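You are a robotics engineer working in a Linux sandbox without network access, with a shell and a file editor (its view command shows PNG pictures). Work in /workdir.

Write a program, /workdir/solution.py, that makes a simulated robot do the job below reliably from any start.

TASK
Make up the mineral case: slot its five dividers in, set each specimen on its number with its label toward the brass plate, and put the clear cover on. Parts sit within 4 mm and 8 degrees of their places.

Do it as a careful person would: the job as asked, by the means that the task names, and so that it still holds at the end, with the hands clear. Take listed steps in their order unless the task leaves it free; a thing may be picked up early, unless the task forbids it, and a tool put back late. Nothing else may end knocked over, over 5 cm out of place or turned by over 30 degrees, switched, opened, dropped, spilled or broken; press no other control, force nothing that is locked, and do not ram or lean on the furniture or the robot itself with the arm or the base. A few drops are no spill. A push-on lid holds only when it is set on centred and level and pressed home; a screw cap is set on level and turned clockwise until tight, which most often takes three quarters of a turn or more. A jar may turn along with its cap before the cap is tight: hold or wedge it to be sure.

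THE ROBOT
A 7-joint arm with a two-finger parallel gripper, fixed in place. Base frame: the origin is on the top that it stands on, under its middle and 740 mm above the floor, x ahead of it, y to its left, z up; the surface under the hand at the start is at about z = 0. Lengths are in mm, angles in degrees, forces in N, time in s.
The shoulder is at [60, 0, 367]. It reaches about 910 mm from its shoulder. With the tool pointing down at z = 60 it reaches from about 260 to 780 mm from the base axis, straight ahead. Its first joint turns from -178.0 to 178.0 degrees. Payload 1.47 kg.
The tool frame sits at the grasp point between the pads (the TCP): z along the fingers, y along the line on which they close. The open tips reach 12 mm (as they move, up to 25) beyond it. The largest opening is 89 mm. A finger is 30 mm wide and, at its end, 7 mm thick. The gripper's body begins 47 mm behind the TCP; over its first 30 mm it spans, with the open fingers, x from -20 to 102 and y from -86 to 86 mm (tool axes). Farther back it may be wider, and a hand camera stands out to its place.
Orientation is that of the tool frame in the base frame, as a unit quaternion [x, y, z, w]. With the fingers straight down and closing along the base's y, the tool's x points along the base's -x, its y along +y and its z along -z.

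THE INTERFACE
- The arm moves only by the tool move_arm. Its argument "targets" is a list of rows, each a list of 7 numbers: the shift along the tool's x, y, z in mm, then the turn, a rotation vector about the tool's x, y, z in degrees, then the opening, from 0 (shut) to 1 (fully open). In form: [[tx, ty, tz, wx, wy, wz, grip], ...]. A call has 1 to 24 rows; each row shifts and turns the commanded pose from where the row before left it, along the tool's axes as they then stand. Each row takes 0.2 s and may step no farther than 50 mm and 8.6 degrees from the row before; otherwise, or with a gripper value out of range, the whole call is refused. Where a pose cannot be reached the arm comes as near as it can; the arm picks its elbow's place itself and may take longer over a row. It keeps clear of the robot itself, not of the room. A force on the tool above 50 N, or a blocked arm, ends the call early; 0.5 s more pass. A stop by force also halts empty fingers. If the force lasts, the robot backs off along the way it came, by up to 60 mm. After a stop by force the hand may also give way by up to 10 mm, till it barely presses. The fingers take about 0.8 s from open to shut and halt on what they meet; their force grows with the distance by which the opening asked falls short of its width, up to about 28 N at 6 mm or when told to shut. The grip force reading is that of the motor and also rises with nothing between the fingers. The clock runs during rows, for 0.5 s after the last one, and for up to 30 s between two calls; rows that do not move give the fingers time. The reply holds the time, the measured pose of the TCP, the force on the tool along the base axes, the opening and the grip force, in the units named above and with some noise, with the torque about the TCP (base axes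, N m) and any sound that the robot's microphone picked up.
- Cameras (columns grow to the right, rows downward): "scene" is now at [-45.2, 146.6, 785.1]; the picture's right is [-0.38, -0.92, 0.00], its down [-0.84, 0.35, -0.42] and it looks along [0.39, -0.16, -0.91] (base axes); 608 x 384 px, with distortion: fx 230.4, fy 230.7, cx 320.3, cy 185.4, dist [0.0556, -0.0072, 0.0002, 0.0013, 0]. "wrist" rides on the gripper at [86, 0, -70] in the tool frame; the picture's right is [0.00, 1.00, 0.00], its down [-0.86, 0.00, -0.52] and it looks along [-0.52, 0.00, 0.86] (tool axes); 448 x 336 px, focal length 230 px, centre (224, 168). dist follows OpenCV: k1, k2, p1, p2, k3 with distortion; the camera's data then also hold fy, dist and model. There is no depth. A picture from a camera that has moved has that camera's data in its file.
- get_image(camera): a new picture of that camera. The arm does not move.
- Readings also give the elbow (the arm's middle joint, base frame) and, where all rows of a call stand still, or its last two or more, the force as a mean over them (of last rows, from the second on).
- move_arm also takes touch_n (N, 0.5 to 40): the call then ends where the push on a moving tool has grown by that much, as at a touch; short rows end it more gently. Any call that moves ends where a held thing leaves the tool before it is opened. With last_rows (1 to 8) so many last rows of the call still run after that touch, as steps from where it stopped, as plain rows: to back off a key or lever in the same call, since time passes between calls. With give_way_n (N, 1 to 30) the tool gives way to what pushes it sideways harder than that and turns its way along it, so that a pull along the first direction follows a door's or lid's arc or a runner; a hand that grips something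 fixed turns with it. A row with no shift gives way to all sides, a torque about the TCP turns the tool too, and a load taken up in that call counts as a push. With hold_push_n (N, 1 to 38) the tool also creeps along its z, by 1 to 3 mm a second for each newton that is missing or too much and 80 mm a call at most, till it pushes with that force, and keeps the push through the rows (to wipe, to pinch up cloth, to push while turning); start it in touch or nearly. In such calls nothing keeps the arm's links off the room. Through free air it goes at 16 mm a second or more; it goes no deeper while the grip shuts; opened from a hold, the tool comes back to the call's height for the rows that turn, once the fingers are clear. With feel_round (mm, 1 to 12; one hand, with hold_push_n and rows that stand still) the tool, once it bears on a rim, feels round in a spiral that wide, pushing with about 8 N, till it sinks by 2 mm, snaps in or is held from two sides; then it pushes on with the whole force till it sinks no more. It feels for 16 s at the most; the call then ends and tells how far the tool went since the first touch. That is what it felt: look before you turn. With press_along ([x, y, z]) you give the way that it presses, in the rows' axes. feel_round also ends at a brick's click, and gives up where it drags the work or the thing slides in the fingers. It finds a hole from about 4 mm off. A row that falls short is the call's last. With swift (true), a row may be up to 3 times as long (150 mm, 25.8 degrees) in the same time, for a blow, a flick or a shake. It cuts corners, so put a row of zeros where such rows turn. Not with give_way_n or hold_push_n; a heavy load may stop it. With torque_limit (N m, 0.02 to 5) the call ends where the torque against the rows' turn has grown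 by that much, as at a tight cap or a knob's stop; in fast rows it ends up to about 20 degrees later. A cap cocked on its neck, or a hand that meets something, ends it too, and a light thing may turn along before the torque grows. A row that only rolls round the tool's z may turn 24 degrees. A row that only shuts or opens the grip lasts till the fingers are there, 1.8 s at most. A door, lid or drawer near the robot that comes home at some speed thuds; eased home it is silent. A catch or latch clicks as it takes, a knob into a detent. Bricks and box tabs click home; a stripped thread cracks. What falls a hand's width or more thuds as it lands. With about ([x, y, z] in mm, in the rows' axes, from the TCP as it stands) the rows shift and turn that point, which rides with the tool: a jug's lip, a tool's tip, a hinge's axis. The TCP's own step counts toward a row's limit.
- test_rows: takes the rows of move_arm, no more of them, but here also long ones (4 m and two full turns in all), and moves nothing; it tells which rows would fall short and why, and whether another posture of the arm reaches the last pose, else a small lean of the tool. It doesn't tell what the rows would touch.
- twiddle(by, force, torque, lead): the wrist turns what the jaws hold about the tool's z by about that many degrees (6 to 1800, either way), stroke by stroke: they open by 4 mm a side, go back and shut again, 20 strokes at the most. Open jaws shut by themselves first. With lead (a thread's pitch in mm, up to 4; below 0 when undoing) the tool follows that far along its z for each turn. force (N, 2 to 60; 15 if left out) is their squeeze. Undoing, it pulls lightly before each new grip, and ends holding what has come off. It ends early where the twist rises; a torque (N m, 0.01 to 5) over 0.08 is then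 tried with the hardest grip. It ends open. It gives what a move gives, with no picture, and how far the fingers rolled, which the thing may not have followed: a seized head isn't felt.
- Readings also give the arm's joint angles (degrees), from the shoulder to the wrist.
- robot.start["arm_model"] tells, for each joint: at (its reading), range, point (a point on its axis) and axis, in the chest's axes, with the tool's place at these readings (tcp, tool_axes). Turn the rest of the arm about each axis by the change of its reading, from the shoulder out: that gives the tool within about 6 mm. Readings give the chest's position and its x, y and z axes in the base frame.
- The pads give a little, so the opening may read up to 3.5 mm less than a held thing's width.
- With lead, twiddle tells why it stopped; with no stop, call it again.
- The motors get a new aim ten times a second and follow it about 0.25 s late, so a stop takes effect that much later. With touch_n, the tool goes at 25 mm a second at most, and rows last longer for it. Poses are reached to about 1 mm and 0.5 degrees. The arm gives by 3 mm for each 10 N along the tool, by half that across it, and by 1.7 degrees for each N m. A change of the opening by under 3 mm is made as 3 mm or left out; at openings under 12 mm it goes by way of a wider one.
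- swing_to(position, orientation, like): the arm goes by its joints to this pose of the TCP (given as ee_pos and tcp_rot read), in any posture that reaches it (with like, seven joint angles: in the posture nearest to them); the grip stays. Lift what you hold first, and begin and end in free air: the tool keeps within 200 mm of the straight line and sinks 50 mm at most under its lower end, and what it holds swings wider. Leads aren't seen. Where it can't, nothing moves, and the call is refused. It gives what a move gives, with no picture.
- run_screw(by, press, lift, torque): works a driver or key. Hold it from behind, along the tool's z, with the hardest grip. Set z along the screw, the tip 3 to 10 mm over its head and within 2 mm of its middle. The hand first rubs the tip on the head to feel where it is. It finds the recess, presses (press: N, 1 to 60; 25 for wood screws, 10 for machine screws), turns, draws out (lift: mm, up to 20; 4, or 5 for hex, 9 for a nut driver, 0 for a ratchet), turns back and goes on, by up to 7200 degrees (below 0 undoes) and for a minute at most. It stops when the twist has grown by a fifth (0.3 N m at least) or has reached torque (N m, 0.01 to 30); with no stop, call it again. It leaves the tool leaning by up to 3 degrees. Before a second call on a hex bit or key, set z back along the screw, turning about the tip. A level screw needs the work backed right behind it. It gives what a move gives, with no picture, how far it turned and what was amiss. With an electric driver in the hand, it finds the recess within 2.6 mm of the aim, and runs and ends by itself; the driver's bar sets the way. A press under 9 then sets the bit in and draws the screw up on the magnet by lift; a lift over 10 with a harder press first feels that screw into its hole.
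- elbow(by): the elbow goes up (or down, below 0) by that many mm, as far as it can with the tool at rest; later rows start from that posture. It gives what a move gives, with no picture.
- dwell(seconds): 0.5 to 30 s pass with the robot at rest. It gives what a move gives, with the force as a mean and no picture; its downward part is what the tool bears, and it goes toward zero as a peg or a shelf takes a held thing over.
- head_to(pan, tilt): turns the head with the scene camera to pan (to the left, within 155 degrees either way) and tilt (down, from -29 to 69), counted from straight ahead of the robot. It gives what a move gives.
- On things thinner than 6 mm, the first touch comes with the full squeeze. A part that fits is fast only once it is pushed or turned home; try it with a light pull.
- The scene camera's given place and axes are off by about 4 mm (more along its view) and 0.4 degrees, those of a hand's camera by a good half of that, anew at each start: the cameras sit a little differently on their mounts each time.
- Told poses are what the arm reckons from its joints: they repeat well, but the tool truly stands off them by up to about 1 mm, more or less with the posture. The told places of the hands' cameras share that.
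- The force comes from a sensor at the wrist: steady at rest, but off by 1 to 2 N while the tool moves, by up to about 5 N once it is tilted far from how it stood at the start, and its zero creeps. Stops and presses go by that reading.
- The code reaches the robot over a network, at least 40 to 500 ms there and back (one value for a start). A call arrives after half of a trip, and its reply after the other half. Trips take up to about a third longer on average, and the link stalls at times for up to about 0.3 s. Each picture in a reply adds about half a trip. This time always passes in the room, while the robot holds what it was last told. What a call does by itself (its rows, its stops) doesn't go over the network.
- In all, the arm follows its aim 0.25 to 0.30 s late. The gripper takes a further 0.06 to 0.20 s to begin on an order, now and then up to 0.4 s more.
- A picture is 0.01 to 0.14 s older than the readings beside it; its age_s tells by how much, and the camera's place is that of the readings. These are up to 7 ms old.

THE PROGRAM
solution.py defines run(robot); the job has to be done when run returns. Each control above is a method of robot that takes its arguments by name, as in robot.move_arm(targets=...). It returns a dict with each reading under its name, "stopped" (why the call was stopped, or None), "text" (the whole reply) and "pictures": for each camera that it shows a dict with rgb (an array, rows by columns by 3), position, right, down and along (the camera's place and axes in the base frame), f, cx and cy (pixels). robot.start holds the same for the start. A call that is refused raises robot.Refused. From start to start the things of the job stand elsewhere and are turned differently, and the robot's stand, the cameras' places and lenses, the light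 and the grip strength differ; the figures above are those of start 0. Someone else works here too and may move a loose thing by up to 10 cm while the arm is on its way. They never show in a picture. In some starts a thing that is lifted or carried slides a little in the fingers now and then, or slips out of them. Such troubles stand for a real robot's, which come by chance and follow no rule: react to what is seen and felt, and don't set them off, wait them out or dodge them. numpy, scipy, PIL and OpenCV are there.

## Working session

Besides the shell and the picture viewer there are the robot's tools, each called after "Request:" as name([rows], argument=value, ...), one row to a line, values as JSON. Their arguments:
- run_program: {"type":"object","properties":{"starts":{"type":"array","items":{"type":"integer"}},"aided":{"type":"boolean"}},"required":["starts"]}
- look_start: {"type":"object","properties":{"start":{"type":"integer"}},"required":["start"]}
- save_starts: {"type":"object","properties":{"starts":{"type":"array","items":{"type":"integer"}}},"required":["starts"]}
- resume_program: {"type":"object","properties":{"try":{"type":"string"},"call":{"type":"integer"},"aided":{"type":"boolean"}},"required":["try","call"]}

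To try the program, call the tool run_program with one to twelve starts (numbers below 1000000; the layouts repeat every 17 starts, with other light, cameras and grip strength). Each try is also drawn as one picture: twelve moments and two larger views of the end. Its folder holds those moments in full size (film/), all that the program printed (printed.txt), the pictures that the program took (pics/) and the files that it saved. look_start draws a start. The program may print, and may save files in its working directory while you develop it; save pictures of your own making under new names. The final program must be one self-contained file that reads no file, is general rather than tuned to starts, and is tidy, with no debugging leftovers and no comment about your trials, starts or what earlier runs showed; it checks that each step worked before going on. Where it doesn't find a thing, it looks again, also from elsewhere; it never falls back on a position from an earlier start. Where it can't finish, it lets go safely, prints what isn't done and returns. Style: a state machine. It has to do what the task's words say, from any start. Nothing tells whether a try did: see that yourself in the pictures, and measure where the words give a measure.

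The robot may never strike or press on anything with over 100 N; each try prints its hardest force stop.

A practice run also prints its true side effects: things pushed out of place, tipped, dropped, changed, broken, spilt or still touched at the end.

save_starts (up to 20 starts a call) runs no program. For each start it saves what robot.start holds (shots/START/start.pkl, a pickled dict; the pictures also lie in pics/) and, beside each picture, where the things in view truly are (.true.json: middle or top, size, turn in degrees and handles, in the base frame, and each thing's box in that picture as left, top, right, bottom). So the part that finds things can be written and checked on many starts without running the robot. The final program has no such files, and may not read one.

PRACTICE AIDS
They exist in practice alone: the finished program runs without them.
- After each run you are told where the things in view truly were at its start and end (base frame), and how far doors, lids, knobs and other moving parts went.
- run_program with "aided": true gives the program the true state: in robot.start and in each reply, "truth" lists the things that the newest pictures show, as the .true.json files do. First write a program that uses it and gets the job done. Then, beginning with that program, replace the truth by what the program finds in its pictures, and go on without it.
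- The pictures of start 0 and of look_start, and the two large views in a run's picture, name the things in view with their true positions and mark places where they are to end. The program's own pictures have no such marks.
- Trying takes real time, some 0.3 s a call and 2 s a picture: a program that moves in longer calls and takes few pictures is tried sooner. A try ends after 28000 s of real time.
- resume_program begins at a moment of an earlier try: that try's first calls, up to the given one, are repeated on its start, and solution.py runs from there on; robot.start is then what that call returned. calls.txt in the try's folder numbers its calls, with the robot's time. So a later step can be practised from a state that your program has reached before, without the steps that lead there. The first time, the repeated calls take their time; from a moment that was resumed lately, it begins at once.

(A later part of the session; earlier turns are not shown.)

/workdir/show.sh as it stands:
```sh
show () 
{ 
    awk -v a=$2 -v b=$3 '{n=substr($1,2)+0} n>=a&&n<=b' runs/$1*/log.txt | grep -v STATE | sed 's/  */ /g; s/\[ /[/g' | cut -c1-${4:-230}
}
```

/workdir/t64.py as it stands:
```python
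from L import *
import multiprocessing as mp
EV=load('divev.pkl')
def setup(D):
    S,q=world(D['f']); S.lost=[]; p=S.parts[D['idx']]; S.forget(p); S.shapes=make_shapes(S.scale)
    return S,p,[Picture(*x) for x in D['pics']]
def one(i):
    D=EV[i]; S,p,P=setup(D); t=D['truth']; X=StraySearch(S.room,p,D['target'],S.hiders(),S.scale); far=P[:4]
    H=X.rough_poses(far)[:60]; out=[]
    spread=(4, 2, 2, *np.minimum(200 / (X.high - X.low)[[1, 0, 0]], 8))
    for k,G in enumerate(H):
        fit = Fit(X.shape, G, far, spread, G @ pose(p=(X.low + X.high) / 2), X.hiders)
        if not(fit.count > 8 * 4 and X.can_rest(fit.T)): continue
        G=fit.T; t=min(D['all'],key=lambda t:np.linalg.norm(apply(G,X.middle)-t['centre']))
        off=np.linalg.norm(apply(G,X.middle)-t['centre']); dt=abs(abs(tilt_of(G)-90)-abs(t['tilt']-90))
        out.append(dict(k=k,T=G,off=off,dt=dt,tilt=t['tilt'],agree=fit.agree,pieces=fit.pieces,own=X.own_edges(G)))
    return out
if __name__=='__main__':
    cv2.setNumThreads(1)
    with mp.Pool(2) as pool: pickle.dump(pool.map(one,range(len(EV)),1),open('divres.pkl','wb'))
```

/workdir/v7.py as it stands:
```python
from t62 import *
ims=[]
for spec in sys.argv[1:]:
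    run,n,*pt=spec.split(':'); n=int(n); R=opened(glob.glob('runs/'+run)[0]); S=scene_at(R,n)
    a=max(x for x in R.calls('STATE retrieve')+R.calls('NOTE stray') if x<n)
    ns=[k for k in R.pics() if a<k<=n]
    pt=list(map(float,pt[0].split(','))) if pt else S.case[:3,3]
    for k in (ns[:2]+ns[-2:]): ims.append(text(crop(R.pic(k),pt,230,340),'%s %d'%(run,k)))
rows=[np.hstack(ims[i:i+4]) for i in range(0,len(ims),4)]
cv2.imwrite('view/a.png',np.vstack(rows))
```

Request:
run_program(starts=[19,29,20,25,15,16], aided=true)

```text
start 19: the program ran to its end; ended at 1524 s after 956 calls; force stops 0; side effects: none; picture: runs/044_start19/film.png
truly, at the start (base frame, mm): mineral case middle [211.0, 354.0, 8.0], turned -86.0 degrees; short divider middle [390.0, 343.0, 8.0], turned 1.0 degrees; short divider middle [400.0, 399.0, 8.0], turned 7.0 degrees; short divider middle [403.0, 290.0, 8.0], turned -1.0 degrees; short divider middle [410.0, 202.0, 8.0], turned -4.0 degrees; long divider middle [309.0, 343.0, 8.0], turned -91.0 degrees; talc specimen middle [374.0, 143.0, 17.0], turned -90.0 degrees; gypsum specimen middle [503.0, 551.0, 17.0], turned -13.0 degrees; calcite specimen middle [253.0, -93.0, 16.0], turned 178.0 degrees; fluorite specimen middle [251.0, 544.0, 16.0], turned -149.0 degrees; apatite specimen middle [85.0, 740.0, 17.0], turned -131.0 degrees; feldspar specimen middle [171.0, 118.0, 17.0], turned -77.0 degrees; quartz specimen middle [233.0, 638.0, 18.0], turned -7.0 degrees; topaz specimen middle [326.0, 666.0, 18.0], turned -56.0 degrees; corundum specimen middle [187.0, 783.0, 17.0], turned -84.0 degrees; diamond specimen middle [407.0, 484.0, 16.0], turned -170.0 degrees
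truly, at the end (base frame, mm): mineral case middle [211.0, 354.0, 8.0], turned -86.0 degrees; short divider middle [215.0, 378.0, 14.0], turned 4.0 degrees; short divider middle [219.0, 330.0, 14.0], turned -176.0 degrees; short divider middle [222.0, 283.0, 14.0], turned 4.0 degrees; short divider middle [212.0, 426.0, 14.0], turned -176.0 degrees; long divider middle [217.0, 354.0, 14.0], turned -86.0 degrees; talc specimen middle [374.0, 143.0, 17.0], turned -90.0 degrees; gypsum specimen middle [503.0, 551.0, 17.0], turned -13.0 degrees; calcite specimen middle [253.0, -93.0, 16.0], turned 178.0 degrees; fluorite specimen middle [251.0, 544.0, 16.0], turned -149.0 degrees; apatite specimen middle [85.0, 740.0, 17.0], turned -131.0 degrees; feldspar specimen middle [171.0, 118.0, 17.0], turned -77.0 degrees; quartz specimen middle [233.0, 638.0, 18.0], turned -7.0 degrees; topaz specimen middle [326.0, 666.0, 18.0], turned -56.0 degrees; corundum specimen middle [187.0, 783.0, 17.0], turned -84.0 degrees; diamond specimen middle [407.0, 484.0, 16.0], turned -170.0 degrees
Setback with a short divider: stopped in row 5: the held thing left the tool; the commanded pose is now the measured one
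Setback with a short divider: the held thing left the tool; the commanded pose is now the measured one
Setback with a short divider: stopped in row 6: the held thing left the tool; the commanded pose is now the measured one
Setback: a short divider is not in its seat
Setback with a short divider: stopped in row 5: the held thing left the tool; the commanded pose is now the measured one
Setback with a short divider: the fingers have not shut on it
Setback with a long divider: the held thing left the tool; the commanded pose is now the measured one

start 29: the program ran to its end; ended at 1711 s after 1067 calls; force stops 0; side effects: none; picture: runs/044_start29/film.png
truly, at the start (base frame, mm): mineral case middle [197.0, 220.0, 9.0], turned -82.0 degrees; short divider middle [389.0, 324.0, 8.0], turned 6.0 degrees; short divider middle [386.0, 283.0, 8.0], turned -3.0 degrees; short divider middle [401.0, 228.0, 8.0], turned 6.0 degrees; short divider middle [357.0, 112.0, 8.0], turned -12.0 degrees; long divider middle [302.0, 299.0, 8.0], turned -85.0 degrees; talc specimen middle [409.0, 56.0, 18.0], turned -49.0 degrees; gypsum specimen middle [139.0, 618.0, 18.0], turned 25.0 degrees; calcite specimen middle [324.0, 48.0, 16.0], turned 97.0 degrees; fluorite specimen middle [311.0, 693.0, 16.0], turned 60.0 degrees; apatite specimen middle [203.0, 428.0, 18.0], turned 46.0 degrees; feldspar specimen middle [182.0, -127.0, 18.0], turned -165.0 degrees; quartz specimen middle [41.0, 622.0, 19.0], turned -68.0 degrees; topaz specimen middle [402.0, 593.0, 18.0], turned -147.0 degrees; corundum specimen middle [370.0, 464.0, 17.0], turned -57.0 degrees; diamond specimen middle [288.0, 773.0, 16.0], turned 62.0 degrees
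truly, at the end (base frame, mm): mineral case middle [197.0, 220.0, 9.0], turned -82.0 degrees; short divider middle [200.0, 245.0, 14.0], turned 8.0 degrees; short divider middle [213.0, 150.0, 14.0], turned -172.0 degrees; short divider middle [206.0, 197.0, 14.0], turned 8.0 degrees; short divider middle [192.0, 292.0, 14.0], turned -172.0 degrees; long divider middle [203.0, 221.0, 14.0], turned 98.0 degrees; talc specimen middle [409.0, 56.0, 18.0], turned -49.0 degrees; gypsum specimen middle [139.0, 618.0, 18.0], turned 25.0 degrees; calcite specimen middle [324.0, 48.0, 16.0], turned 97.0 degrees; fluorite specimen middle [311.0, 693.0, 16.0], turned 60.0 degrees; apatite specimen middle [203.0, 428.0, 18.0], turned 46.0 degrees; feldspar specimen middle [182.0, -127.0, 18.0], turned -165.0 degrees; quartz specimen middle [41.0, 622.0, 19.0], turned -68.0 degrees; topaz specimen middle [402.0, 593.0, 18.0], turned -147.0 degrees; corundum specimen middle [370.0, 464.0, 17.0], turned -57.0 degrees; diamond specimen middle [288.0, 773.0, 16.0], turned 62.0 degrees
Setback with a short divider: the held thing left the tool; the commanded pose is now the measured one
Setback with a short divider: stopped in row 6: the held thing left the tool; the commanded pose is now the measured one
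Setback with a short divider: stopped in row 6: the held thing left the tool; the commanded pose is now the measured one
Setback with a short divider: the held thing left the tool; the commanded pose is now the measured one

start 20: the program ran to its end; ended at 1156 s after 707 calls; force stops 0; side effects: none; picture: runs/044_start20/film.png
truly, at the start (base frame, mm): mineral case middle [267.0, 138.0, 3.0], turned -101.0 degrees; short divider middle [433.0, 280.0, 3.0], turned -42.0 degrees; short divider middle [445.0, 91.0, 3.0], turned -14.0 degrees; short divider middle [481.0, 157.0, 3.0], turned -26.0 degrees; short divider middle [425.0, -63.0, 3.0], turned -13.0 degrees; long divider middle [367.0, 111.0, 3.0], turned -102.0 degrees; talc specimen middle [323.0, -94.0, 12.0], turned 119.0 degrees; gypsum specimen middle [507.0, 583.0, 12.0], turned 155.0 degrees; fluorite specimen middle [543.0, 292.0, 10.0], turned 113.0 degrees; apatite specimen middle [271.0, 384.0, 12.0], turned -4.0 degrees; feldspar specimen middle [249.0, -57.0, 12.0], turned -116.0 degrees; quartz specimen middle [165.0, 349.0, 13.0], turned -11.0 degrees; topaz specimen middle [349.0, 457.0, 12.0], turned 95.0 degrees; corundum specimen middle [522.0, 217.0, 11.0], turned 19.0 degrees; diamond specimen middle [492.0, 429.0, 10.0], turned 105.0 degrees; case cover middle [369.0, -297.0, 26.0], turned -113.0 degrees
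truly, at the end (base frame, mm): mineral case middle [267.0, 138.0, 3.0], turned -101.0 degrees; short divider middle [277.0, 160.0, 8.0], turned 169.0 degrees; short divider middle [287.0, 207.0, 8.0], turned -11.0 degrees; short divider middle [268.0, 113.0, 8.0], turned -11.0 degrees; short divider middle [258.0, 66.0, 8.0], turned -11.0 degrees; long divider middle [273.0, 137.0, 8.0], turned -101.0 degrees; talc specimen middle [323.0, -94.0, 12.0], turned 119.0 degrees; gypsum specimen middle [507.0, 583.0, 12.0], turned 155.0 degrees; calcite specimen middle [63.0, -151.0, 10.0], turned 78.0 degrees; fluorite specimen middle [543.0, 292.0, 10.0], turned 113.0 degrees; apatite specimen middle [271.0, 384.0, 12.0], turned -4.0 degrees; feldspar specimen middle [249.0, -57.0, 12.0], turned -116.0 degrees; quartz specimen middle [165.0, 349.0, 13.0], turned -11.0 degrees; topaz specimen middle [349.0, 457.0, 12.0], turned 95.0 degrees; corundum specimen middle [522.0, 217.0, 11.0], turned 19.0 degrees; diamond specimen middle [492.0, 429.0, 10.0], turned 105.0 degrees
Setback with a short divider: the fingers have not shut on it

start 25: the program ran to its end; ended at 1859 s after 1091 calls; force stops 0; side effects: none; picture: runs/044_start25/film.png
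truly, at the start (base frame, mm): mineral case middle [284.0, -132.0, 0.0], turned -169.0 degrees; short divider middle [531.0, -247.0, 0.0], turned -52.0 degrees; short divider middle [415.0, -307.0, 0.0], turned -48.0 degrees; short divider middle [300.0, -350.0, 0.0], turned -113.0 degrees; short divider middle [250.0, -331.0, 0.0], turned -83.0 degrees; long divider middle [346.0, -236.0, 0.0], turned -172.0 degrees; gypsum specimen middle [727.0, -63.0, 9.0], turned 168.0 degrees; fluorite specimen middle [459.0, 72.0, 8.0], turned -150.0 degrees; apatite specimen middle [812.0, -191.0, 9.0], turned -156.0 degrees; quartz specimen middle [661.0, -166.0, 10.0], turned 168.0 degrees; topaz specimen middle [607.0, -347.0, 10.0], turned 106.0 degrees; corundum specimen middle [657.0, 41.0, 9.0], turned 15.0 degrees; diamond specimen middle [482.0, -161.0, 7.0], turned 125.0 degrees; case cover middle [64.0, -365.0, 24.0], turned -169.0 degrees; mineral leaflet middle [325.0, -512.0, 119.0], turned -173.0 degrees
truly, at the end (base frame, mm): mineral case middle [285.0, -132.0, 0.0], turned -169.0 degrees; short divider middle [262.0, -143.0, 6.0], turned -79.0 degrees; short divider middle [309.0, -134.0, 6.0], turned 101.0 degrees; short divider middle [215.0, -152.0, 6.0], turned 101.0 degrees; short divider middle [356.0, -125.0, 6.0], turned 101.0 degrees; long divider middle [285.0, -138.0, 6.0], turned 11.0 degrees; gypsum specimen middle [727.0, -63.0, 9.0], turned 168.0 degrees; fluorite specimen middle [459.0, 72.0, 8.0], turned -150.0 degrees; apatite specimen middle [812.0, -191.0, 9.0], turned -156.0 degrees; quartz specimen middle [661.0, -166.0, 10.0], turned 168.0 degrees; topaz specimen middle [607.0, -347.0, 10.0], turned 106.0 degrees; corundum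 specimen middle [657.0, 41.0, 9.0], turned 15.0 degrees; diamond specimen middle [482.0, -161.0, 7.0], turned 125.0 degrees; case cover middle [64.0, -365.0, 24.0], turned -169.0 degrees; mineral leaflet middle [325.0, -512.0, 119.0], turned -173.0 degrees
Setback with a short divider: stopped in row 6: the held thing left the tool; the commanded pose is now the measured one
Setback with a short divider: the held thing left the tool; the commanded pose is now the measured one
Setback with a short divider: the held thing left the tool; the commanded pose is now the measured one
Setback with a short divider: the fingers have not shut on it
Setback with a short divider: the fingers have not shut on it
Setback with a short divider: the fingers have not shut on it
Setback with a short divider: the fingers have not shut on it

start 15: the program ran to its end; ended at 1406 s after 831 calls; force stops 0; side effects: none; picture: runs/044_start15/film.png
truly, at the start (base frame, mm): mineral case middle [377.0, 165.0, 2.0], turned 161.0 degrees; short divider middle [559.0, -29.0, 2.0], turned -31.0 degrees; short divider middle [593.0, 32.0, 2.0], turned -18.0 degrees; short divider middle [507.0, -76.0, 2.0], turned -60.0 degrees; short divider middle [412.0, -173.0, 2.0], turned -56.0 degrees; long divider middle [442.0, -24.0, 2.0], turned -130.0 degrees; talc specimen middle [31.0, -234.0, 11.0], turned 129.0 degrees; gypsum specimen middle [655.0, 262.0, 11.0], turned -37.0 degrees; calcite specimen middle [307.0, -158.0, 10.0], turned 123.0 degrees; fluorite specimen middle [292.0, -6.0, 10.0], turned -40.0 degrees; apatite specimen middle [621.0, 189.0, 11.0], turned 83.0 degrees; feldspar specimen middle [223.0, -67.0, 11.0], turned 5.0 degrees; quartz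 specimen middle [765.0, 335.0, 12.0], turned -33.0 degrees; topaz specimen middle [547.0, 268.0, 12.0], turned -163.0 degrees; corundum specimen middle [646.0, 68.0, 11.0], turned 142.0 degrees; diamond specimen middle [749.0, 185.0, 10.0], turned -89.0 degrees
truly, at the end (base frame, mm): mineral case middle [377.0, 165.0, 2.0], turned 161.0 degrees; short divider middle [398.0, 152.0, 8.0], turned 71.0 degrees; short divider middle [368.0, 356.0, 2.0], turned -90.0 degrees; short divider middle [307.0, 182.0, 8.0], turned -108.0 degrees; short divider middle [353.0, 167.0, 8.0], turned 71.0 degrees; long divider middle [442.0, -24.0, 2.0], turned -130.0 degrees; talc specimen middle [31.0, -234.0, 11.0], turned 129.0 degrees; gypsum specimen middle [655.0, 262.0, 11.0], turned -37.0 degrees; calcite specimen middle [307.0, -158.0, 10.0], turned 123.0 degrees; fluorite specimen middle [292.0, -6.0, 10.0], turned -40.0 degrees; apatite specimen middle [621.0, 189.0, 11.0], turned 83.0 degrees; feldspar specimen middle [223.0, -67.0, 11.0], turned 5.0 degrees; quartz specimen middle [765.0, 335.0, 12.0], turned -33.0 degrees; topaz specimen middle [547.0, 268.0, 12.0], turned -163.0 degrees; corundum specimen middle [646.0, 68.0, 11.0], turned 142.0 degrees; diamond specimen middle [749.0, 185.0, 10.0], turned -89.0 degrees
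Not done: short dividers (1 not in place), long divider (1 not in place), specimens (10 not in place), cover (1 not in place)

start 16: the program ran to its end; ended at 1449 s after 934 calls; force stops 0; side effects: none; picture: runs/044_start16/film.png
truly, at the start (base frame, mm): mineral case middle [236.0, 275.0, 1.0], turned -88.0 degrees; short divider middle [450.0, 364.0, 1.0], turned -3.0 degrees; short divider middle [444.0, 282.0, 1.0], turned 4.0 degrees; short divider middle [434.0, 223.0, 1.0], turned 0.0 degrees; short divider middle [438.0, 184.0, 1.0], turned -3.0 degrees; long divider middle [351.0, 287.0, 1.0], turned -97.0 degrees; talc specimen middle [410.0, 126.0, 10.0], turned 131.0 degrees; gypsum specimen middle [289.0, 602.0, 10.0], turned -177.0 degrees; calcite specimen middle [127.0, -160.0, 9.0], turned -85.0 degrees; fluorite specimen middle [407.0, 548.0, 9.0], turned 91.0 degrees; apatite specimen middle [512.0, 515.0, 10.0], turned 56.0 degrees; feldspar specimen middle [290.0, 63.0, 10.0], turned 100.0 degrees; quartz specimen middle [439.0, 414.0, 11.0], turned 47.0 degrees; topaz specimen middle [490.0, 600.0, 11.0], turned -112.0 degrees; corundum specimen middle [313.0, 461.0, 10.0], turned 146.0 degrees; diamond specimen middle [226.0, 727.0, 9.0], turned 63.0 degrees
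truly, at the end (base frame, mm): mineral case middle [236.0, 275.0, 1.0], turned -87.0 degrees; short divider middle [241.0, 299.0, 7.0], turned 3.0 degrees; short divider middle [246.0, 203.0, 7.0], turned 3.0 degrees; short divider middle [239.0, 347.0, 7.0], turned -177.0 degrees; short divider middle [243.0, 251.0, 7.0], turned -177.0 degrees; long divider middle [242.0, 274.0, 7.0], turned -87.0 degrees; talc specimen middle [410.0, 126.0, 10.0], turned 131.0 degrees; gypsum specimen middle [289.0, 602.0, 10.0], turned -177.0 degrees; fluorite specimen middle [407.0, 548.0, 9.0], turned 91.0 degrees; apatite specimen middle [512.0, 515.0, 10.0], turned 56.0 degrees; feldspar specimen middle [290.0, 63.0, 10.0], turned 100.0 degrees; quartz specimen middle [439.0, 414.0, 11.0], turned 47.0 degrees; topaz specimen middle [490.0, 600.0, 11.0], turned -112.0 degrees; corundum specimen middle [313.0, 461.0, 10.0], turned 146.0 degrees; diamond specimen middle [226.0, 727.0, 9.0], turned 63.0 degrees; case cover middle [453.0, -96.0, 25.0], turned -124.0 degrees
Setback with a long divider: the fingers have not shut on it
Setback with a short divider: it has left the fingers
```

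```bash
cd /workdir && python3 rv2.py 044_start15 044_start25; echo; tail -42 runs/044_start15/log.txt | grep -v STATE | sed 's/  */ /g; s/\[ /[/g' | cut -c1-170
```

```text
== runs/044_start15 <64 found again True a short>
 82 drop path: [99 short 1.11 t10] grip(0,l0,w3,r0) [129 short 1.10 t1]
 146 drop case: [163 short 1.19 t82] grip(0,l0,w18,r90) tip3 [204 short 1.18 t0]
 240 drop path: [257 short 1.16 t100] grip(0,l0,w18,r90) tip3 [294 short 1.16 t1]
 333 drop path: [350 short 1.18 t0] grip(0,l0,w3,r0) [380 short 1.17 t0]
 397 drop seat: [414 short 0.00 t-1] <595 found again False a shor> [770 short 1.03 t9] grip(0,l0,w3,r0) [800 short 1.19 t0]
== runs/044_start25 <65 found again True a short>
 83 drop own: [100 short 1.27 t110] grip(-8,l0,w18,r110) [128 short 1.24 t89] grip(0,l0,w18,r90) tip3 [167 short 1.22 t0]
 185 drop own: [202 short 1.27 t0]
 238 drop own: [255 short 1.15 t1]
 272 drop own: [289 short 1.33 t89] grip(-8,l40,w18,r90) [318 short 1.21 t90] grip(0,l0,w18,r90) tip3 [356 short 1.24 t0] !371 left tool! [388 short 1.18 t0]
 427 drop path: [444 short 1.23 t89] grip(42,l20,w18,r90) [473 short 1.28 t90] grip(0,l0,w18,r90) !480 left tool! [497 short 1.22 t78] grip(0,l0,w18,r90) !505 left tool! [523 short 1.30 t89] grip(0,l0,w18,r90) !528 the fingers have not shut on i! [545 short 1.28 t90] grip(0,l0,w18,r90) !550 the fingers have not shut on i! [567 short 1.17 t90] grip(-8,l0,w18,r90) !572 the fingers have not shut on i! [589 short 1.26 t90] <589 forced drag> drag [612 short 1.27 t89] grip(-18,l0,w18,r90) !617 the fingers have not shut on i! [634 short 1.34 t90] grip(-8,l0,w18,r90) tip3 [670 short 1.08 t0]
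 689 drop seat: [706 short 1.18 t9] grip(0,l0,w3,r0) [736 short 1.20 t0]
 777 drop seat: [794 short 1.10 t8] grip(0,l0,w3,r0) [824 short 1.26 t1]
 841 drop seat: [858 short 1.23 t90] grip(0,l0,w18,r90) tip3 [898 short 1.21 t0]
 945 drop path: [962 long 1.26 t0]
 982 drop case: [1000 long 1.40 t86] grip(-8,l0,w18,r90) tip3 [1045 long 1.17 t0] <1084 DONE []>
[755] staged 0.65 31 [2. -0.3 0. -0. 0. 0.3] err [-0.5 -0.5 -0. 0.3 0. 0. ]
[764] case 0.81 486 [-0.2 0.3 0.1 -0. -0. 0. ] far 0.81 [-0.2 0.3 0.1 -0. -0. 0. ] err [-0.2 -0.4 0.6 0.6]
[764] neighbour a long divider False
[764] neighbour a short divider False
[764] seat a short divider 4 0.11 152 [-0.7 1.9 0.3 -0. -0. -2.1] perched 0.13 set() err [39.3 -32.8 -8. 0.6 0. 9. ]
[764] seat a short divider 4 0.29 154 [-1.1 -0.2 0.7 -0. 0. 1.2] perched 0.43 set() err [-6.3 -17.7 -8. 0.6 0. 9. ]
[770] NOTE stray a short divider 1.03 (array([404.9, 169.8, 6.9]), 9, array([0.5, -0.5, -0.2, -0.3, 9.1, 9. ]))
[770] plan a short divider RIGHT (0, 0) 0 3.00 0.00 1.11
[774] reached [-0.3 0.1 0.6] [0.4 -0.2 -0.3] None
[775] closed 2.90 3.00 [0.6 -0.4 -0.3]
[779] stood -0.72 [0.3 -0.3 -0.1] 2.90
[794] neighbour a long divider False
[794] neighbour a short divider (np.float64(0.6013761910519643), 152, array([-0.5, -0.5, -0. , 0.3, 0. , 0. ]))
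[800] NOTE stray a short divider 1.19 (array([452.3, 356.8, -7.3]), 0, array([0.3, -0.2, -0.3, 0.1, 0.1, 0. ]))
[804] plan a short divider (0, 0) 0 3.00 1.05 True
[807] standoff 0.62 31 [-0.1 0. 0.1 0. -0. 0. ] err [0.2 -0.1 -0. 0. 0. 0. ]
[810] between 0.65 24 [-0.1 0.4 0. -0. 0. -0. ] err [-0. -0.4 -0. -0. 0. 0. ]
[811] closed 2.90 3.00 [0.6 -0.4 -0.3]
[812] on table 0.66 10 [-0.2 0.1 0. -0. 0. -0.1] turned 0.66 [-0.2 0.1 -0. -0. 0. -0.1] err [0.2 -0.3 -0. -0.1 0. 0. ] or [0.3 -0.3 -0. -0.1 0. 0. ]
[814] hold 0.68 10 [0.2 -0.4 0. 0.1 -0. 0.2] slid 0.69 10 [0.5 -0.4 -0.5 0.1 -0.3 0.2] gap 2.90 err [-0.6 -0.2 0.3 0. 0. 0. ] then [-0.3 0.2 0.3 0.2 0.1 0. ] or [-0.5 0.5
[816] hold 0.73 10 [0.4 -0.3 0.1 0.1 0.1 0.2] slid 0.75 10 [0.7 -0.3 -0.3 0.1 -0.1 0.2] gap 2.90 err [-0.1 -0.1 0.3 0.3 0.2 0. ] then [0.3 0.1 0.4 0.5 0.2 0. ] or [0.4 0.
[816] case 0.78 486 [0. -0.1 -0.2 -0. -0. 0. ] far 0.78 [0. -0.1 -0.2 -0. -0. 0. ] err [-0.2 -0.3 0.3 0.7]
[820] down [0, 0] [0.7 -0. -0.1] [0.6 -0.7 0. ] 2.90
[823] case 0.75 486 [-0.1 -0.1 -0.2 -0. -0. -0. ] far 0.75 [-0.1 -0.1 -0.2 -0. -0. -0. ] err [-0.1 -0.2 0.3 0.7]
[823] seat a short divider 1 0.67 28 [-0.1 0.3 0.2 -0. 0. -0.1] perched 0.59 set() err [-0.1 -0.5 -0. 0.7 0. 0. ]
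```

```bash
cd /workdir && . ./show.sh; show 044_start15 397 480 150 | grep -v "case 0" | head -40; echo ...; show 044_start15 590 755 150 | grep -E "plan|SETBACK|will not|down \[0, 0\]|stray|found" | head -30; tail -5 runs/044_start15/log.txt; python3 v7.py 044_start15:406 044_start15:408
```

```text
[397] NOTE drop seat
[397] SETBACK dropped [399.1 152.1 72. ]
[408] neighbour a long divider False
[408] neighbour a short divider False
[408] seat a short divider 4 0.10 153 [-0.4 -0.9 0.2 0. 0. 0.2] perched 0.12 set() err [42.5 -23.6 -7. 0.6 0. 8. ]
[408] seat a short divider 4 0.35 152 [-2.1 0.5 0.9 -0. 0. -1.5] perched 0.60 set() err [-3. -8.5 -7. 0.6 0. 8. ]
[414] NOTE stray a short divider 0 False
[415] overview 330 [399.1 152.1 -7. ] ['short']
[417] overview 330 [346.4 331.6 -7. ] ['short']
[419] overview 470 [285.7 -321.7 5. ] ['short']
[422] overview 470 [788.5 248.6 5. ] ['short']
[424] overview 470 [580.3 524. 5. ] ['short']
[426] overview 470 [585.3 0.6 5. ] ['short']
[428] overview 470 [-101.6 -180.2 5. ] ['short']
[431] overview 470 [185.4 99.2 5. ] ['short']
[434] overview 470 [526.5 -327. 5. ] ['short']
[436] overview 470 [147.7 -29.6 5. ] ['short']
[438] overview 470 [139.4 196.6 5. ] ['short']
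[440] overview 470 [-146.5 -111.1 5. ] ['short']
[440] no route [67.9 -24.8 11.1 131.4 -4.8 96. 157.7] [161.8 -19.1 12.7 133.3 10. 74.1 30. ]
[441] refused [95.5 -8. -14.4 106.3 -9.6 105.1 161.7] [104.8 -76. 17.2 103.7 -4.8 127.8 38.8] 2
[441] refused [95.5 -8. -14.4 106.3 -9.6 105.1 161.7] [100.1 -42. 1.4 105. -7.2 116.5 100.3] 1
[442] refused [101. -25.3 -8.6 105.7 -9.2 110.9 132.1] [100.1 -42. 1.4 105. -7.2 116.5 100.3] 0
[442] no route [101. -25.3 -8.6 105.7 -9.2 110.9 132.1] [120.4 -4.1 47.3 118.3 20.2 101. -156. ]
[447] overview 470 [282.4 -619. 5. ] ['short']
[447] no route [124.5 -35.9 34.7 140.5 25.2 80.6 25.9] [-90.7 -11.1 22.4 141.1 -22. 10.7 33. ]
[447] no route [124.5 -35.9 34.7 140.5 25.2 80.6 25.9] [-36.2 11.7 -12.4 107.6 -44.1 55.9 96. ]
[449] refused [121.4 -88.7 32.7 149.1 31.9 115.2 100.3] [141.5 -44.5 -14.6 102.8 -10.1 130.3 8.9] 2
[450] refused [132.4 -66.4 8.7 126. 10.7 122.7 55.3] [141.5 -44.5 -14.6 102.8 -10.1 130.3 8.9] 1
[450] refused [132.4 -66.4 8.7 126. 10.7 122.7 55.3] [137. -55.5 -2.9 114.4 0.3 126.5 32.1] 0
[454] overview 330 [271.1 -308.1 5. ] ['short']
[456] overview 330 [773.8 262.2 5. ] ['short']
[459] overview 330 [595.9 482.1 5. ] ['short']
[461] overview 330 [-29.4 -220. 5. ] ['short']
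[464] overview 330 [489.9 -102. 5. ] ['short']
[466] overview 330 [294. -547.8 5. ] ['short']
[469] overview 330 [185.4 99.2 5. ] ['short']
[472] overview 330 [151.8 -142.6 5. ] ['short']
[474] overview 330 [527.5 -355.3 5. ] ['short']
[476] overview 330 [936. 84.2 5. ] ['short']
...
[595] found again False a short divider [183.6 -419.3 -7. ] [0.6 0.7 -0. 0.4 0. 0. ]
[595] plan a short divider (0, 0) 0 3.00 2.12 True
[611] down [0, 0] [0.9 -0.9 29.8] [0.4 0. -0.4] 2.90
[620] it will not go in
[626] down [0, 0] [0. -0.7 0.1] [0.3 -0.4 5. ] 2.90
[629] plan a short divider (0, 0) 0 3.00 1.06 True
[643] down [0, 0] [0.9 -0.3 30.4] [0.6 -0.3 0.1] 2.90
[652] it will not go in
[658] down [0, 0] [-0. 0.4 -0.2] [0.2 -0.4 0.9] 2.90
[661] plan a short divider (12, 0) 0 3.00 1.11 True
[675] down [0, 0] [2.2 0.1 30.3] [0.4 -0.1 0. ] 3.20
[684] it will not go in
[690] down [0, 0] [-0.4 -0.6 0.3] [0.6 -0.4 0.8] 3.20
[693] plan a short divider (-12, 0) 0 3.00 1.16 True
[707] down [0, 0] [0.8 -0.9 28.7] [0.5 -0.2 -0.2] 2.90
[716] it will not go in
[721] down [0, 0] [-0.6 -0.2 5.3] [0.7 0.1 0.1] 2.90
[724] plan a short divider (-12, 0) 0 3.00 1.86 True
[738] down [0, 0] [-0. -1. 28.2] [0.6 -0.9 -0.6] 2.90
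[747] it will not go in
[752] down [0, 0] [0.8 -0.3 5.9] [0.4 0. 0.2] 2.90
[823]   case 0.75 486 [-0.1 -0.1 -0.2 -0.  -0.  -0. ] far 0.75 [-0.1 -0.1 -0.2 -0.  -0.  -0. ] err [-0.1 -0.2  0.3  0.7]
[823]   seat a short divider 1 0.67 28 [-0.1  0.3  0.2 -0.   0.  -0.1] perched 0.59 set() err [-0.1 -0.5 -0.   0.7  0.   0. ]
[823] STATE choose a short divider
[823] STATE give_up 
[825] STATE report 
```

```bash
cd /workdir && cat src/h_stray.py
```

```text
# ---------------------------------------------------------------- finding a part that has fallen, in any pose

EDGE_BINS = 12


def edge_maps(picture):
    """For each of several directions, how clearly an edge of that direction runs through or beside each pixel."""
    smooth = cv2.GaussianBlur(np.log(picture.rgb + 25), (0, 0), 0.8)
    dx, dy = (cv2.Sobel(smooth, cv2.CV_32F, *order) / 8 for order in ((1, 0), (0, 1)))
    doubled = ((dy - 1j * dx) ** 2).mean(2)
    size = np.sqrt(np.abs(doubled))
    strength = size / np.hypot(size, 0.03) * (size / (cv2.dilate(size, np.ones((3, 3))) + 1e-6)) ** 2
    maps = [strength * np.maximum(np.cos(np.angle(doubled) - 2 * np.pi * k / EDGE_BINS), 0) ** 5
            for k in range(EDGE_BINS)]
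    maps = np.stack([cv2.GaussianBlur(cv2.dilate(np.float32(image), np.ones((2, 2))), (0, 0), 0.6) for image in maps])
    return np.pad((maps - 0.3) * picture.free, ((0, 0), (1, 1), (1, 1)))


def edge_support(picture, maps, middle, half):
    """How well a picture bears out short pieces of edge: above zero where it does, zero where they are out of view."""
    a, b = picture.project(middle - half), picture.project(middle + half)
    column, row = np.moveaxis(np.clip((a + b) / 2 + 2, 0, np.array(maps.shape[:0:-1]) - 1).astype(int), -1, 0)
    slant = np.arctan2(b[..., 1] - a[..., 1], b[..., 0] - a[..., 0])
    return maps[np.rint(slant / np.pi * EDGE_BINS).astype(int) % EDGE_BINS, row, column]


def lines_in_space(pictures, maps, room, target, reach, lengths):
    """Straight edges near a point on which the pictures agree, as pairs of ends."""
    heights, found = room.table + np.arange(0, 66, 1.5), []
    for picture in pictures:
        data, segments = picture.data, []
        for channel in (55 * picture.log.mean(2) - 70, 128 + 110 * (picture.log[..., 1] - picture.log[..., 2])):
            lines = cv2.createLineSegmentDetector().detect(np.uint8(np.clip(channel, 0, 255)))[0]
            segments += [] if lines is None else list(lines.reshape(-1, 2, 2))
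        for segment in segments:
            rays = np.c_[(segment + 0.5 - (data['cx'], data['cy'])) / data['f'], np.ones(2)] @ picture.camera[:3, :3].T
            if rays[:, 2].max() > -0.2:
                continue
            a, b = picture.eye + rays[:, None] * ((heights - picture.eye[2]) / rays[:, 2:])[..., None]
            if (np.linalg.norm((a[8] + b[8]) / 2 - target) > reach
                    or not lengths[0] < np.linalg.norm(a[8] - b[8]) < 1.3 * lengths[1]):
                continue
            a, b = (ends.reshape(-1, 3) for ends in np.broadcast_arrays(a[:, None], b))
            length = np.linalg.norm(b - a, axis=1)
            likely = (length < lengths[1]) & (np.abs(b - a)[:, 2] < 0.7 * length)
            a, b = a[likely], b[likely]
            if len(a):
                middle, half = np.linspace(0.9 * a + 0.1 * b, 0.1 * a + 0.9 * b, 6), (b - a) / 12
                support = sum(np.maximum(edge_support(other, its_maps, middle, half).mean(0), 0)
                              for other, its_maps in zip(pictures, maps) if other is not picture)
                best = np.argmax(support)
                if support[best] > 0.55:
                    found.append((a[best], b[best]))
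    return found


def poses_on_line(a, b, low, high):
    """The poses of a box in which one of its edges along x lies on a line, flush with either end of it."""
    poses, rolls = [], rot(0, np.arange(0, 360, 200 / np.linalg.norm((high - low)[1:])))
    for start, end in ((a, b), (b, a)):
        x = unit(end - start)
        y = unit(np.cross(UP, x))
        R = np.stack([x, y, np.cross(x, y)], 1) @ rolls
        for point, corner in ((start, low), (end, (high[0], *low[1:]))):
            T = np.tile(np.eye(4), (len(R), 1, 1))
            T[:, :3, :3], T[:, :3, 3] = R, point - R @ corner
            poses.append(T)
    return np.concatenate(poses)


def notch_contrast(kind, T, picture, scale):
    """How much better a divider's notches show where they should be than at its other edge (from -1 to 1)."""
    places, height = NOTCHES[kind]
    grid = [[[(x + along, 0, z) for along in np.arange(-9, 9.1, 0.5)] for x in places]
            for z in (height, DIVIDER_HEIGHT - height)]
    colour, seen = picture.flatten(apply(T, scale * np.array(grid)))
    odd = np.abs(colour - np.median(colour, axis=2, keepdims=True)).mean(3) * seen.all((0, 2))[:, None]
    there, opposite = odd.mean(1)[:, 10:-10].max(1)
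    return (there - opposite) / (there + opposite + 0.05)


def colours_on_face(picture, T, low, high, hiders):
    """The colours of a box's broad face that is turned to the camera; None unless much of it is in good view."""
    thin = np.argmin(high - low)
    sight = unit(apply(inv(T), picture.eye) - (low + high) / 2)[thin]
    spans = list(np.linspace(low + 3, high - 3, 7).T)
    spans[thin] = (high if sight > 0 else low)[thin]
    grid = apply(T, np.stack(np.meshgrid(*spans), -1).reshape(-1, 3))
    colour, seen = picture.flatten(grid)
    for box in hiders:
        seen &= ~box.hides(picture.eye, grid + 3 * UP)
    return colour[seen] if abs(sight) > 0.2 and seen.mean() > 0.4 else None


def end_contrast(kind, T, pictures, hiders, scale):
    """How clearly a divider's colour stops at both of its ends (from 0 to 1)."""
    half, contrasts = np.array([6, DIVIDER_HALF, DIVIDER_HEIGHT / 2]), []
    for side in (1, -1):
        middles = [np.array([side * (HALF_LENGTH[kind] * scale + beyond), 0, half[2]]) for beyond in (-6, 11)]
        pairs = [[colours_on_face(picture, T, middle - half, middle + half, hiders) for middle in middles]
                 for picture in pictures]
        steps = [np.abs(np.median(inside, axis=0) - np.median(outside, axis=0)).max()
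                 for inside, outside in pairs if inside is not None and outside is not None]
        contrasts.append(np.median(steps or [0.14]))
    return np.interp(min(contrasts), (0.04, 0.22), (0, 1))


def face_merit(part, T, pictures, hiders, scale):
    """How well the broad faces look as they should at a pose (about 1 at best): labelled, dark, or tan and notched."""
    merits = [0.0]
    for picture in pictures:
        colours = colours_on_face(picture, T, *np.array(part.slabs()[0]), hiders)
        if part.kind == 'specimen' and unit(apply(inv(T), picture.eye))[2] > 0.2:
            merits.append(likeness(picture, T, scale)[part.number] * 1.3)
        elif colours is not None:
            red, green, blue = typical = np.median(colours, axis=0)
            plain = (np.abs(colours - typical).mean(1) < 0.15).mean() ** 2
            if part.kind == 'specimen':
                merits.append(plain * (typical.mean() < np.median(picture.log) - 0.4))
            else:
                tan = green - blue > max(red - green - 0.04, 0.06)
                merits.append(0.6 * tan * (plain + notch_contrast(part.kind, T, picture, scale)))
    return np.mean(sorted(merits)[-2:])


class StraySearch:
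    """Looks in pictures for a part near a point, lying in any way, by the edges of the box that it stands on."""

    def __init__(self, room, part, target, hiders, scale):
        self.room, self.part, self.target, self.scale = room, part, target, scale
        self.low, self.high = low, high = np.array(part.slabs()[0])
        self.middle, self.reach = (low + high) / 2, 150 + high[0] / 2
        turns = range(0, 360, 90) if part.kind == 'specimen' else [0]
        self.ways_round = [pose(rot(2, yaw) @ rot(0, roll), high * UP * roll / 180)
                           for yaw in turns for roll in (0, 180)]
        self.solids = room.solids(target, 2 * self.reach)
        self.hiders = [box for box in hiders if box.distance(target) < 2 * self.reach]
        inner, top = (UNSEEN, BASE_SIDE) if part.kind == 'specimen' else (EITHER, high[2])
        edges = prism_edges(oblong(*low[:2], *high[:2]), 0, top, EITHER, inner, inner)
        self.shape = Shape([(*edge[:5], inner) for edge in edges], [(low + 0.5, high - 0.5)],
                           (high - low).sum() / 14, scale, 0.05)

    def own_edges(self, T):
        """Which pieces of edge at a pose do not run along other things, whose edges they could be taken for."""
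        places, ways = apply(T, self.shape.middle), unit(self.shape.half) @ T[:3, :3].T
        return ~np.any([(box.distance(places) < 18) & (np.abs(ways @ box.T[:3, :3]).max(1) > 0.99)
                        for box in self.solids + [PLATE, self.room.leaflet]], axis=0)

    def can_rest(self, T):
        """Whether the part would lie on something and in nothing."""
        spans = (np.linspace(a + 1, b - 1, int((b - a - 2) / 12) + 2) for a, b in zip(*self.part.slabs()[0]))
        points = apply(T, np.stack(np.meshgrid(*spans), -1).reshape(-1, 3))
        solid = np.min([points[:, 2] - self.room.table + 1.5] + [box.distance(points) for box in self.solids], axis=0)
        inside = (solid < -0.2) | (self.room.fixed_distance(points) < 1)
        return inside.mean() < 0.15 and abs(self.room.things_distance(points, ('unknown',)).min()) < 7

    def support(self, poses, picture, maps):
        """How well a picture bears out each piece of edge at each of many poses."""
        shape, R = self.shape, poses[:, :3, :3].transpose(0, 2, 1)
        middle = shape.middle @ R + poses[:, None, :3, 3]
        left, right = ((((picture.eye - middle) * (face @ R)).sum(-1) > 0) for face in (shape.left, shape.right))
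        return edge_support(picture, maps, middle, shape.half @ R) * np.where(left & right, 0.3, left | right)

    def rough_poses(self, pictures):
        """Poses that put one of the box's edges on a line in the pictures, best first."""
        length, found = self.high[0] - self.low[0], []
        maps = [edge_maps(picture) for picture in pictures]
        lengths = min(0.35 * length, 35), length + 8
        for line in lines_in_space(pictures, maps, self.room, self.target, self.reach, lengths):
            poses = poses_on_line(*line, self.low, self.high)
            poses = poses[(poses[:, 2, :3] @ self.shape.middle.T).min(1) + poses[:, 2, 3] > self.room.table - 3]
            if len(poses):
                score = sum(self.support(poses, picture, its_maps) for picture, its_maps in zip(pictures, maps))
                best = [k for k in np.argsort(-score.sum(1))[:8] if self.can_rest(poses[k])][:2]
                found += [(score[k] @ np.where(self.own_edges(poses[k]), 1, 0.25), poses[k]) for k in best]
        distinct = []
        for _, T in sorted(found, key=lambda option: -option[0])[:200]:
            points = apply(T, corners(self.low, self.high))
            if all(cdist(points, apply(other, corners(self.low, self.high))).min(1).max() > 6 for other in distinct):
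                distinct.append(T)
        return distinct

    def edge_merit(self, fit, pictures):
        """The share of the edges found. Those along other things count for less, unless a divider's ends are clear."""
        own = (fit.agree * self.own_edges(fit.T)[fit.pieces]).mean()
        if self.part.kind == 'specimen':
            return own + 0.4 * (fit.quality - own)
        ends = end_contrast(self.part.kind, fit.T, pictures, self.hiders, self.scale)
        return own + (0.4 + 0.35 * ends) * (fit.quality - own) - 0.2 * (1 - ends)

    def best_fit(self, guesses, pictures):
        """The most convincing pose near any of these guesses, whichever way round: (merit, pose)."""
        spread, found = (4, 2, 2, *np.minimum(200 / (self.high - self.low)[[1, 0, 0]], 8)), []
        for guess in guesses:
            fit = Fit(self.shape, guess, pictures, spread, guess @ pose(p=(self.low + self.high) / 2), self.hiders)
            if fit.count > 8 * len(pictures) and self.can_rest(fit.T):
                edges = self.edge_merit(fit, pictures)
                found += [(edges + 0.5 * face_merit(self.part, T, pictures, self.hiders, self.scale), T)
                          for T in fit.T @ self.ways_round]
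        return max(found, key=lambda option: option[0], default=(0, None))


class LabelSearch(StraySearch):
    """Looks for a specimen that lies face up by its label, which stands out even where the dark base does not."""

    def __init__(self, room, part, target, hiders, scale):
        super().__init__(room, part, target, hiders, scale)
        self.low, self.high = np.array(slab(LABEL, BASE_HEIGHT, BASE_HEIGHT))
        self.shape = Shape(patch_edges(oblong(*LABEL), BASE_HEIGHT, BRIGHTER), (), 4, scale)
        self.ways_round = [np.eye(4), upright(0, 2 * LABEL_Y, 0, 180)]

    def own_edges(self, T):
        return np.ones(len(self.shape.middle), bool)

    def support(self, poses, picture, maps):
        """Also counts how much whiter than the base beside the crystal the label is."""
        spots = np.array([(x, y, BASE_HEIGHT) for x in (-17, -6, 6, 17) for y in (-18, -12)]
                         + [(x, y, BASE_HEIGHT) for x in (-17, 17) for y in (-7, -1, 8, 17)])
        colour, seen = picture.flatten(spots @ poses[:, :3, :3].transpose(0, 2, 1) + poses[:, None, :3, 3])
        contrast = np.percentile(colour[:, :8].min(2), 25, axis=1) - np.percentile(colour[:, 8:].max(2), 65, axis=1)
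        facing = ((picture.eye - poses[:, :3, 3]) * poses[:, :3, 2]).sum(1) > 0
        return super().support(poses, picture, maps) + 0.2 * (np.clip(contrast, 0, 1) * seen.all(1) * facing)[:, None]

    def best_fit(self, guesses, pictures):
        """Four edges are more easily matched by chance than those of a box, so their fit counts for less."""
        merit, T = super().best_fit(guesses, pictures)
        return merit - 0.15, T


class CoverSearch:
    """Looks in pictures for the cover near a point, level or not, beginning with its knob."""

    def __init__(self, room, target, shape):
        self.room, self.target, self.shape, self.middle = room, target, shape, COVER_TOP * UP

    def rough_poses(self, pictures):
        """The cover turned in all ways about the point where the pictures agree best on the knob."""
        rays = [(picture.eye, unit(T[:3, 3] + KNOB_TOP * UP - picture.eye))
                for picture in pictures for _, T in candidates('cover', self.room, picture)[:3]]
        if not rays:
            return []
        heights = self.room.table + KNOB_TOP + np.arange(-8, 50.0)[:, None]
        points = np.vstack([eye + way * (heights - eye[2]) / way[2] for eye, way in rays])
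        miss = sum(np.minimum(np.linalg.norm(np.cross(points - eye, way), axis=1), 6) for eye, way in rays)
        return [upright(*points[np.argmin(miss)] - KNOB_TOP * UP, yaw) for yaw in range(0, 180, 5)]

    def best_fit(self, guesses, pictures):
        fits = [Fit(self.shape, T, pictures, (2, 2, 2, 10, 6, 3), raised(T, KNOB_TOP), (PLATE, COLUMN))
                for T in guesses]
        return max(((1.6 * fit.quality, fit.T) for fit in fits), key=lambda option: option[0], default=(0, None))
```

View /workdir/view/a.png

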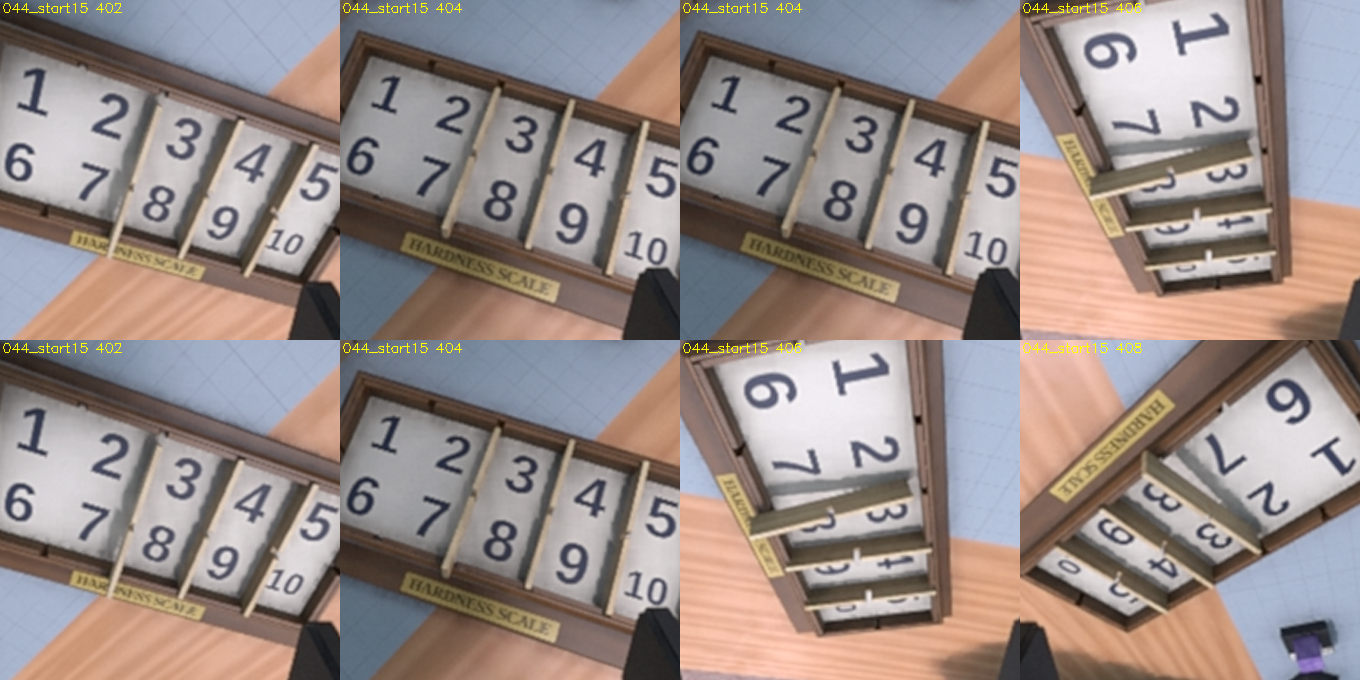

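```bash
cd /workdir && cat replay.py | head -60; cat t70.py | head -50
```

```text
"""replay(run, upto): rebuilds the Job of a recorded dev run (with that run's own solution.py) up to a call"""
import pickle,glob,os,sys
class End(BaseException): pass
def replay(run,upto,source=None):
    d=glob.glob('/workdir/runs/'+run+'*')[0]
    rec=sum((pickle.load(open(f,'rb')) for f in sorted(glob.glob(d+'/rec*.pkl'))),[])
    class R:
        start=rec[0][2]; n=0
        class Refused(Exception): pass
        def __getattr__(s,name):
            def call(**kw):
                if R.n>=upto: raise End
                nm,k,o=rec[R.n+1]
                if name=='swing_to' and (nm!=name or max(abs(a-b) for a,b in zip(k['like'],kw['like']))>0.5): raise R.Refused('replayed')
                assert nm==name,(R.n,nm,name)
                R.n+=1; return o
            return call
    os.makedirs('/tmp/rp',exist_ok=True); os.chdir('/tmp/rp')
    G={}; exec(compile(open(source or d+'/solution.py').read(),'sol','exec'),G)
    G['SPY']=G['_Spy'](R()); J=G['Job'](G['SPY'])
    try: J.run()
    except End: pass
    os.chdir('/workdir'); return J,G
from t64 import *
def one(i):
    D=EV[i]; S,p,P=setup(D); X=StraySearch(S.room,p,D['target'],S.hiders(),S.scale); far=P[:4]; t0=time.time()
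    F=[X.best_fit([T],far) for T in X.rough_poses(far)[:36]]; F=[f for f in F if f[1] is not None]; t0=time.time()-t0
    def off(T):
        t=min(D['all'],key=lambda t:np.linalg.norm(apply(T,X.middle)-t['centre'])); return np.linalg.norm(apply(T,X.middle)-t['centre']),abs(tilt_of(T)-t['tilt'])
    def fin(F):
        m,T=max(F,key=lambda f:f[0],default=(0,None))
        m2,T=X.best_fit([T],P) if T is not None else (0,None)
        return (round(float(m),2),round(float(m2),2),*([round(x) for x in off(T)] if T is not None else (99,99)))
    return i,fin(F),fin([f for f in F if off(f[1])[0]>(55 if p.kind=='short' else 120)]),round(t0)
if __name__=='__main__':
    cv2.setNumThreads(1); sel=[i for i,D in enumerate(EV) if i not in(93,94,95,96)]
    with mp.Pool(2) as pool: R=pool.map(one,sel,1)
    print(len(R),max(r[3] for r in R),np.median([r[3] for r in R]))
    print([(r[0],r[1]) for r in R if min(r[1][:2])<.92 or r[1][2]>4 or r[1][3]>20]); print(sorted([(r[2],r[0]) for r in R])[::-1][:14])
```

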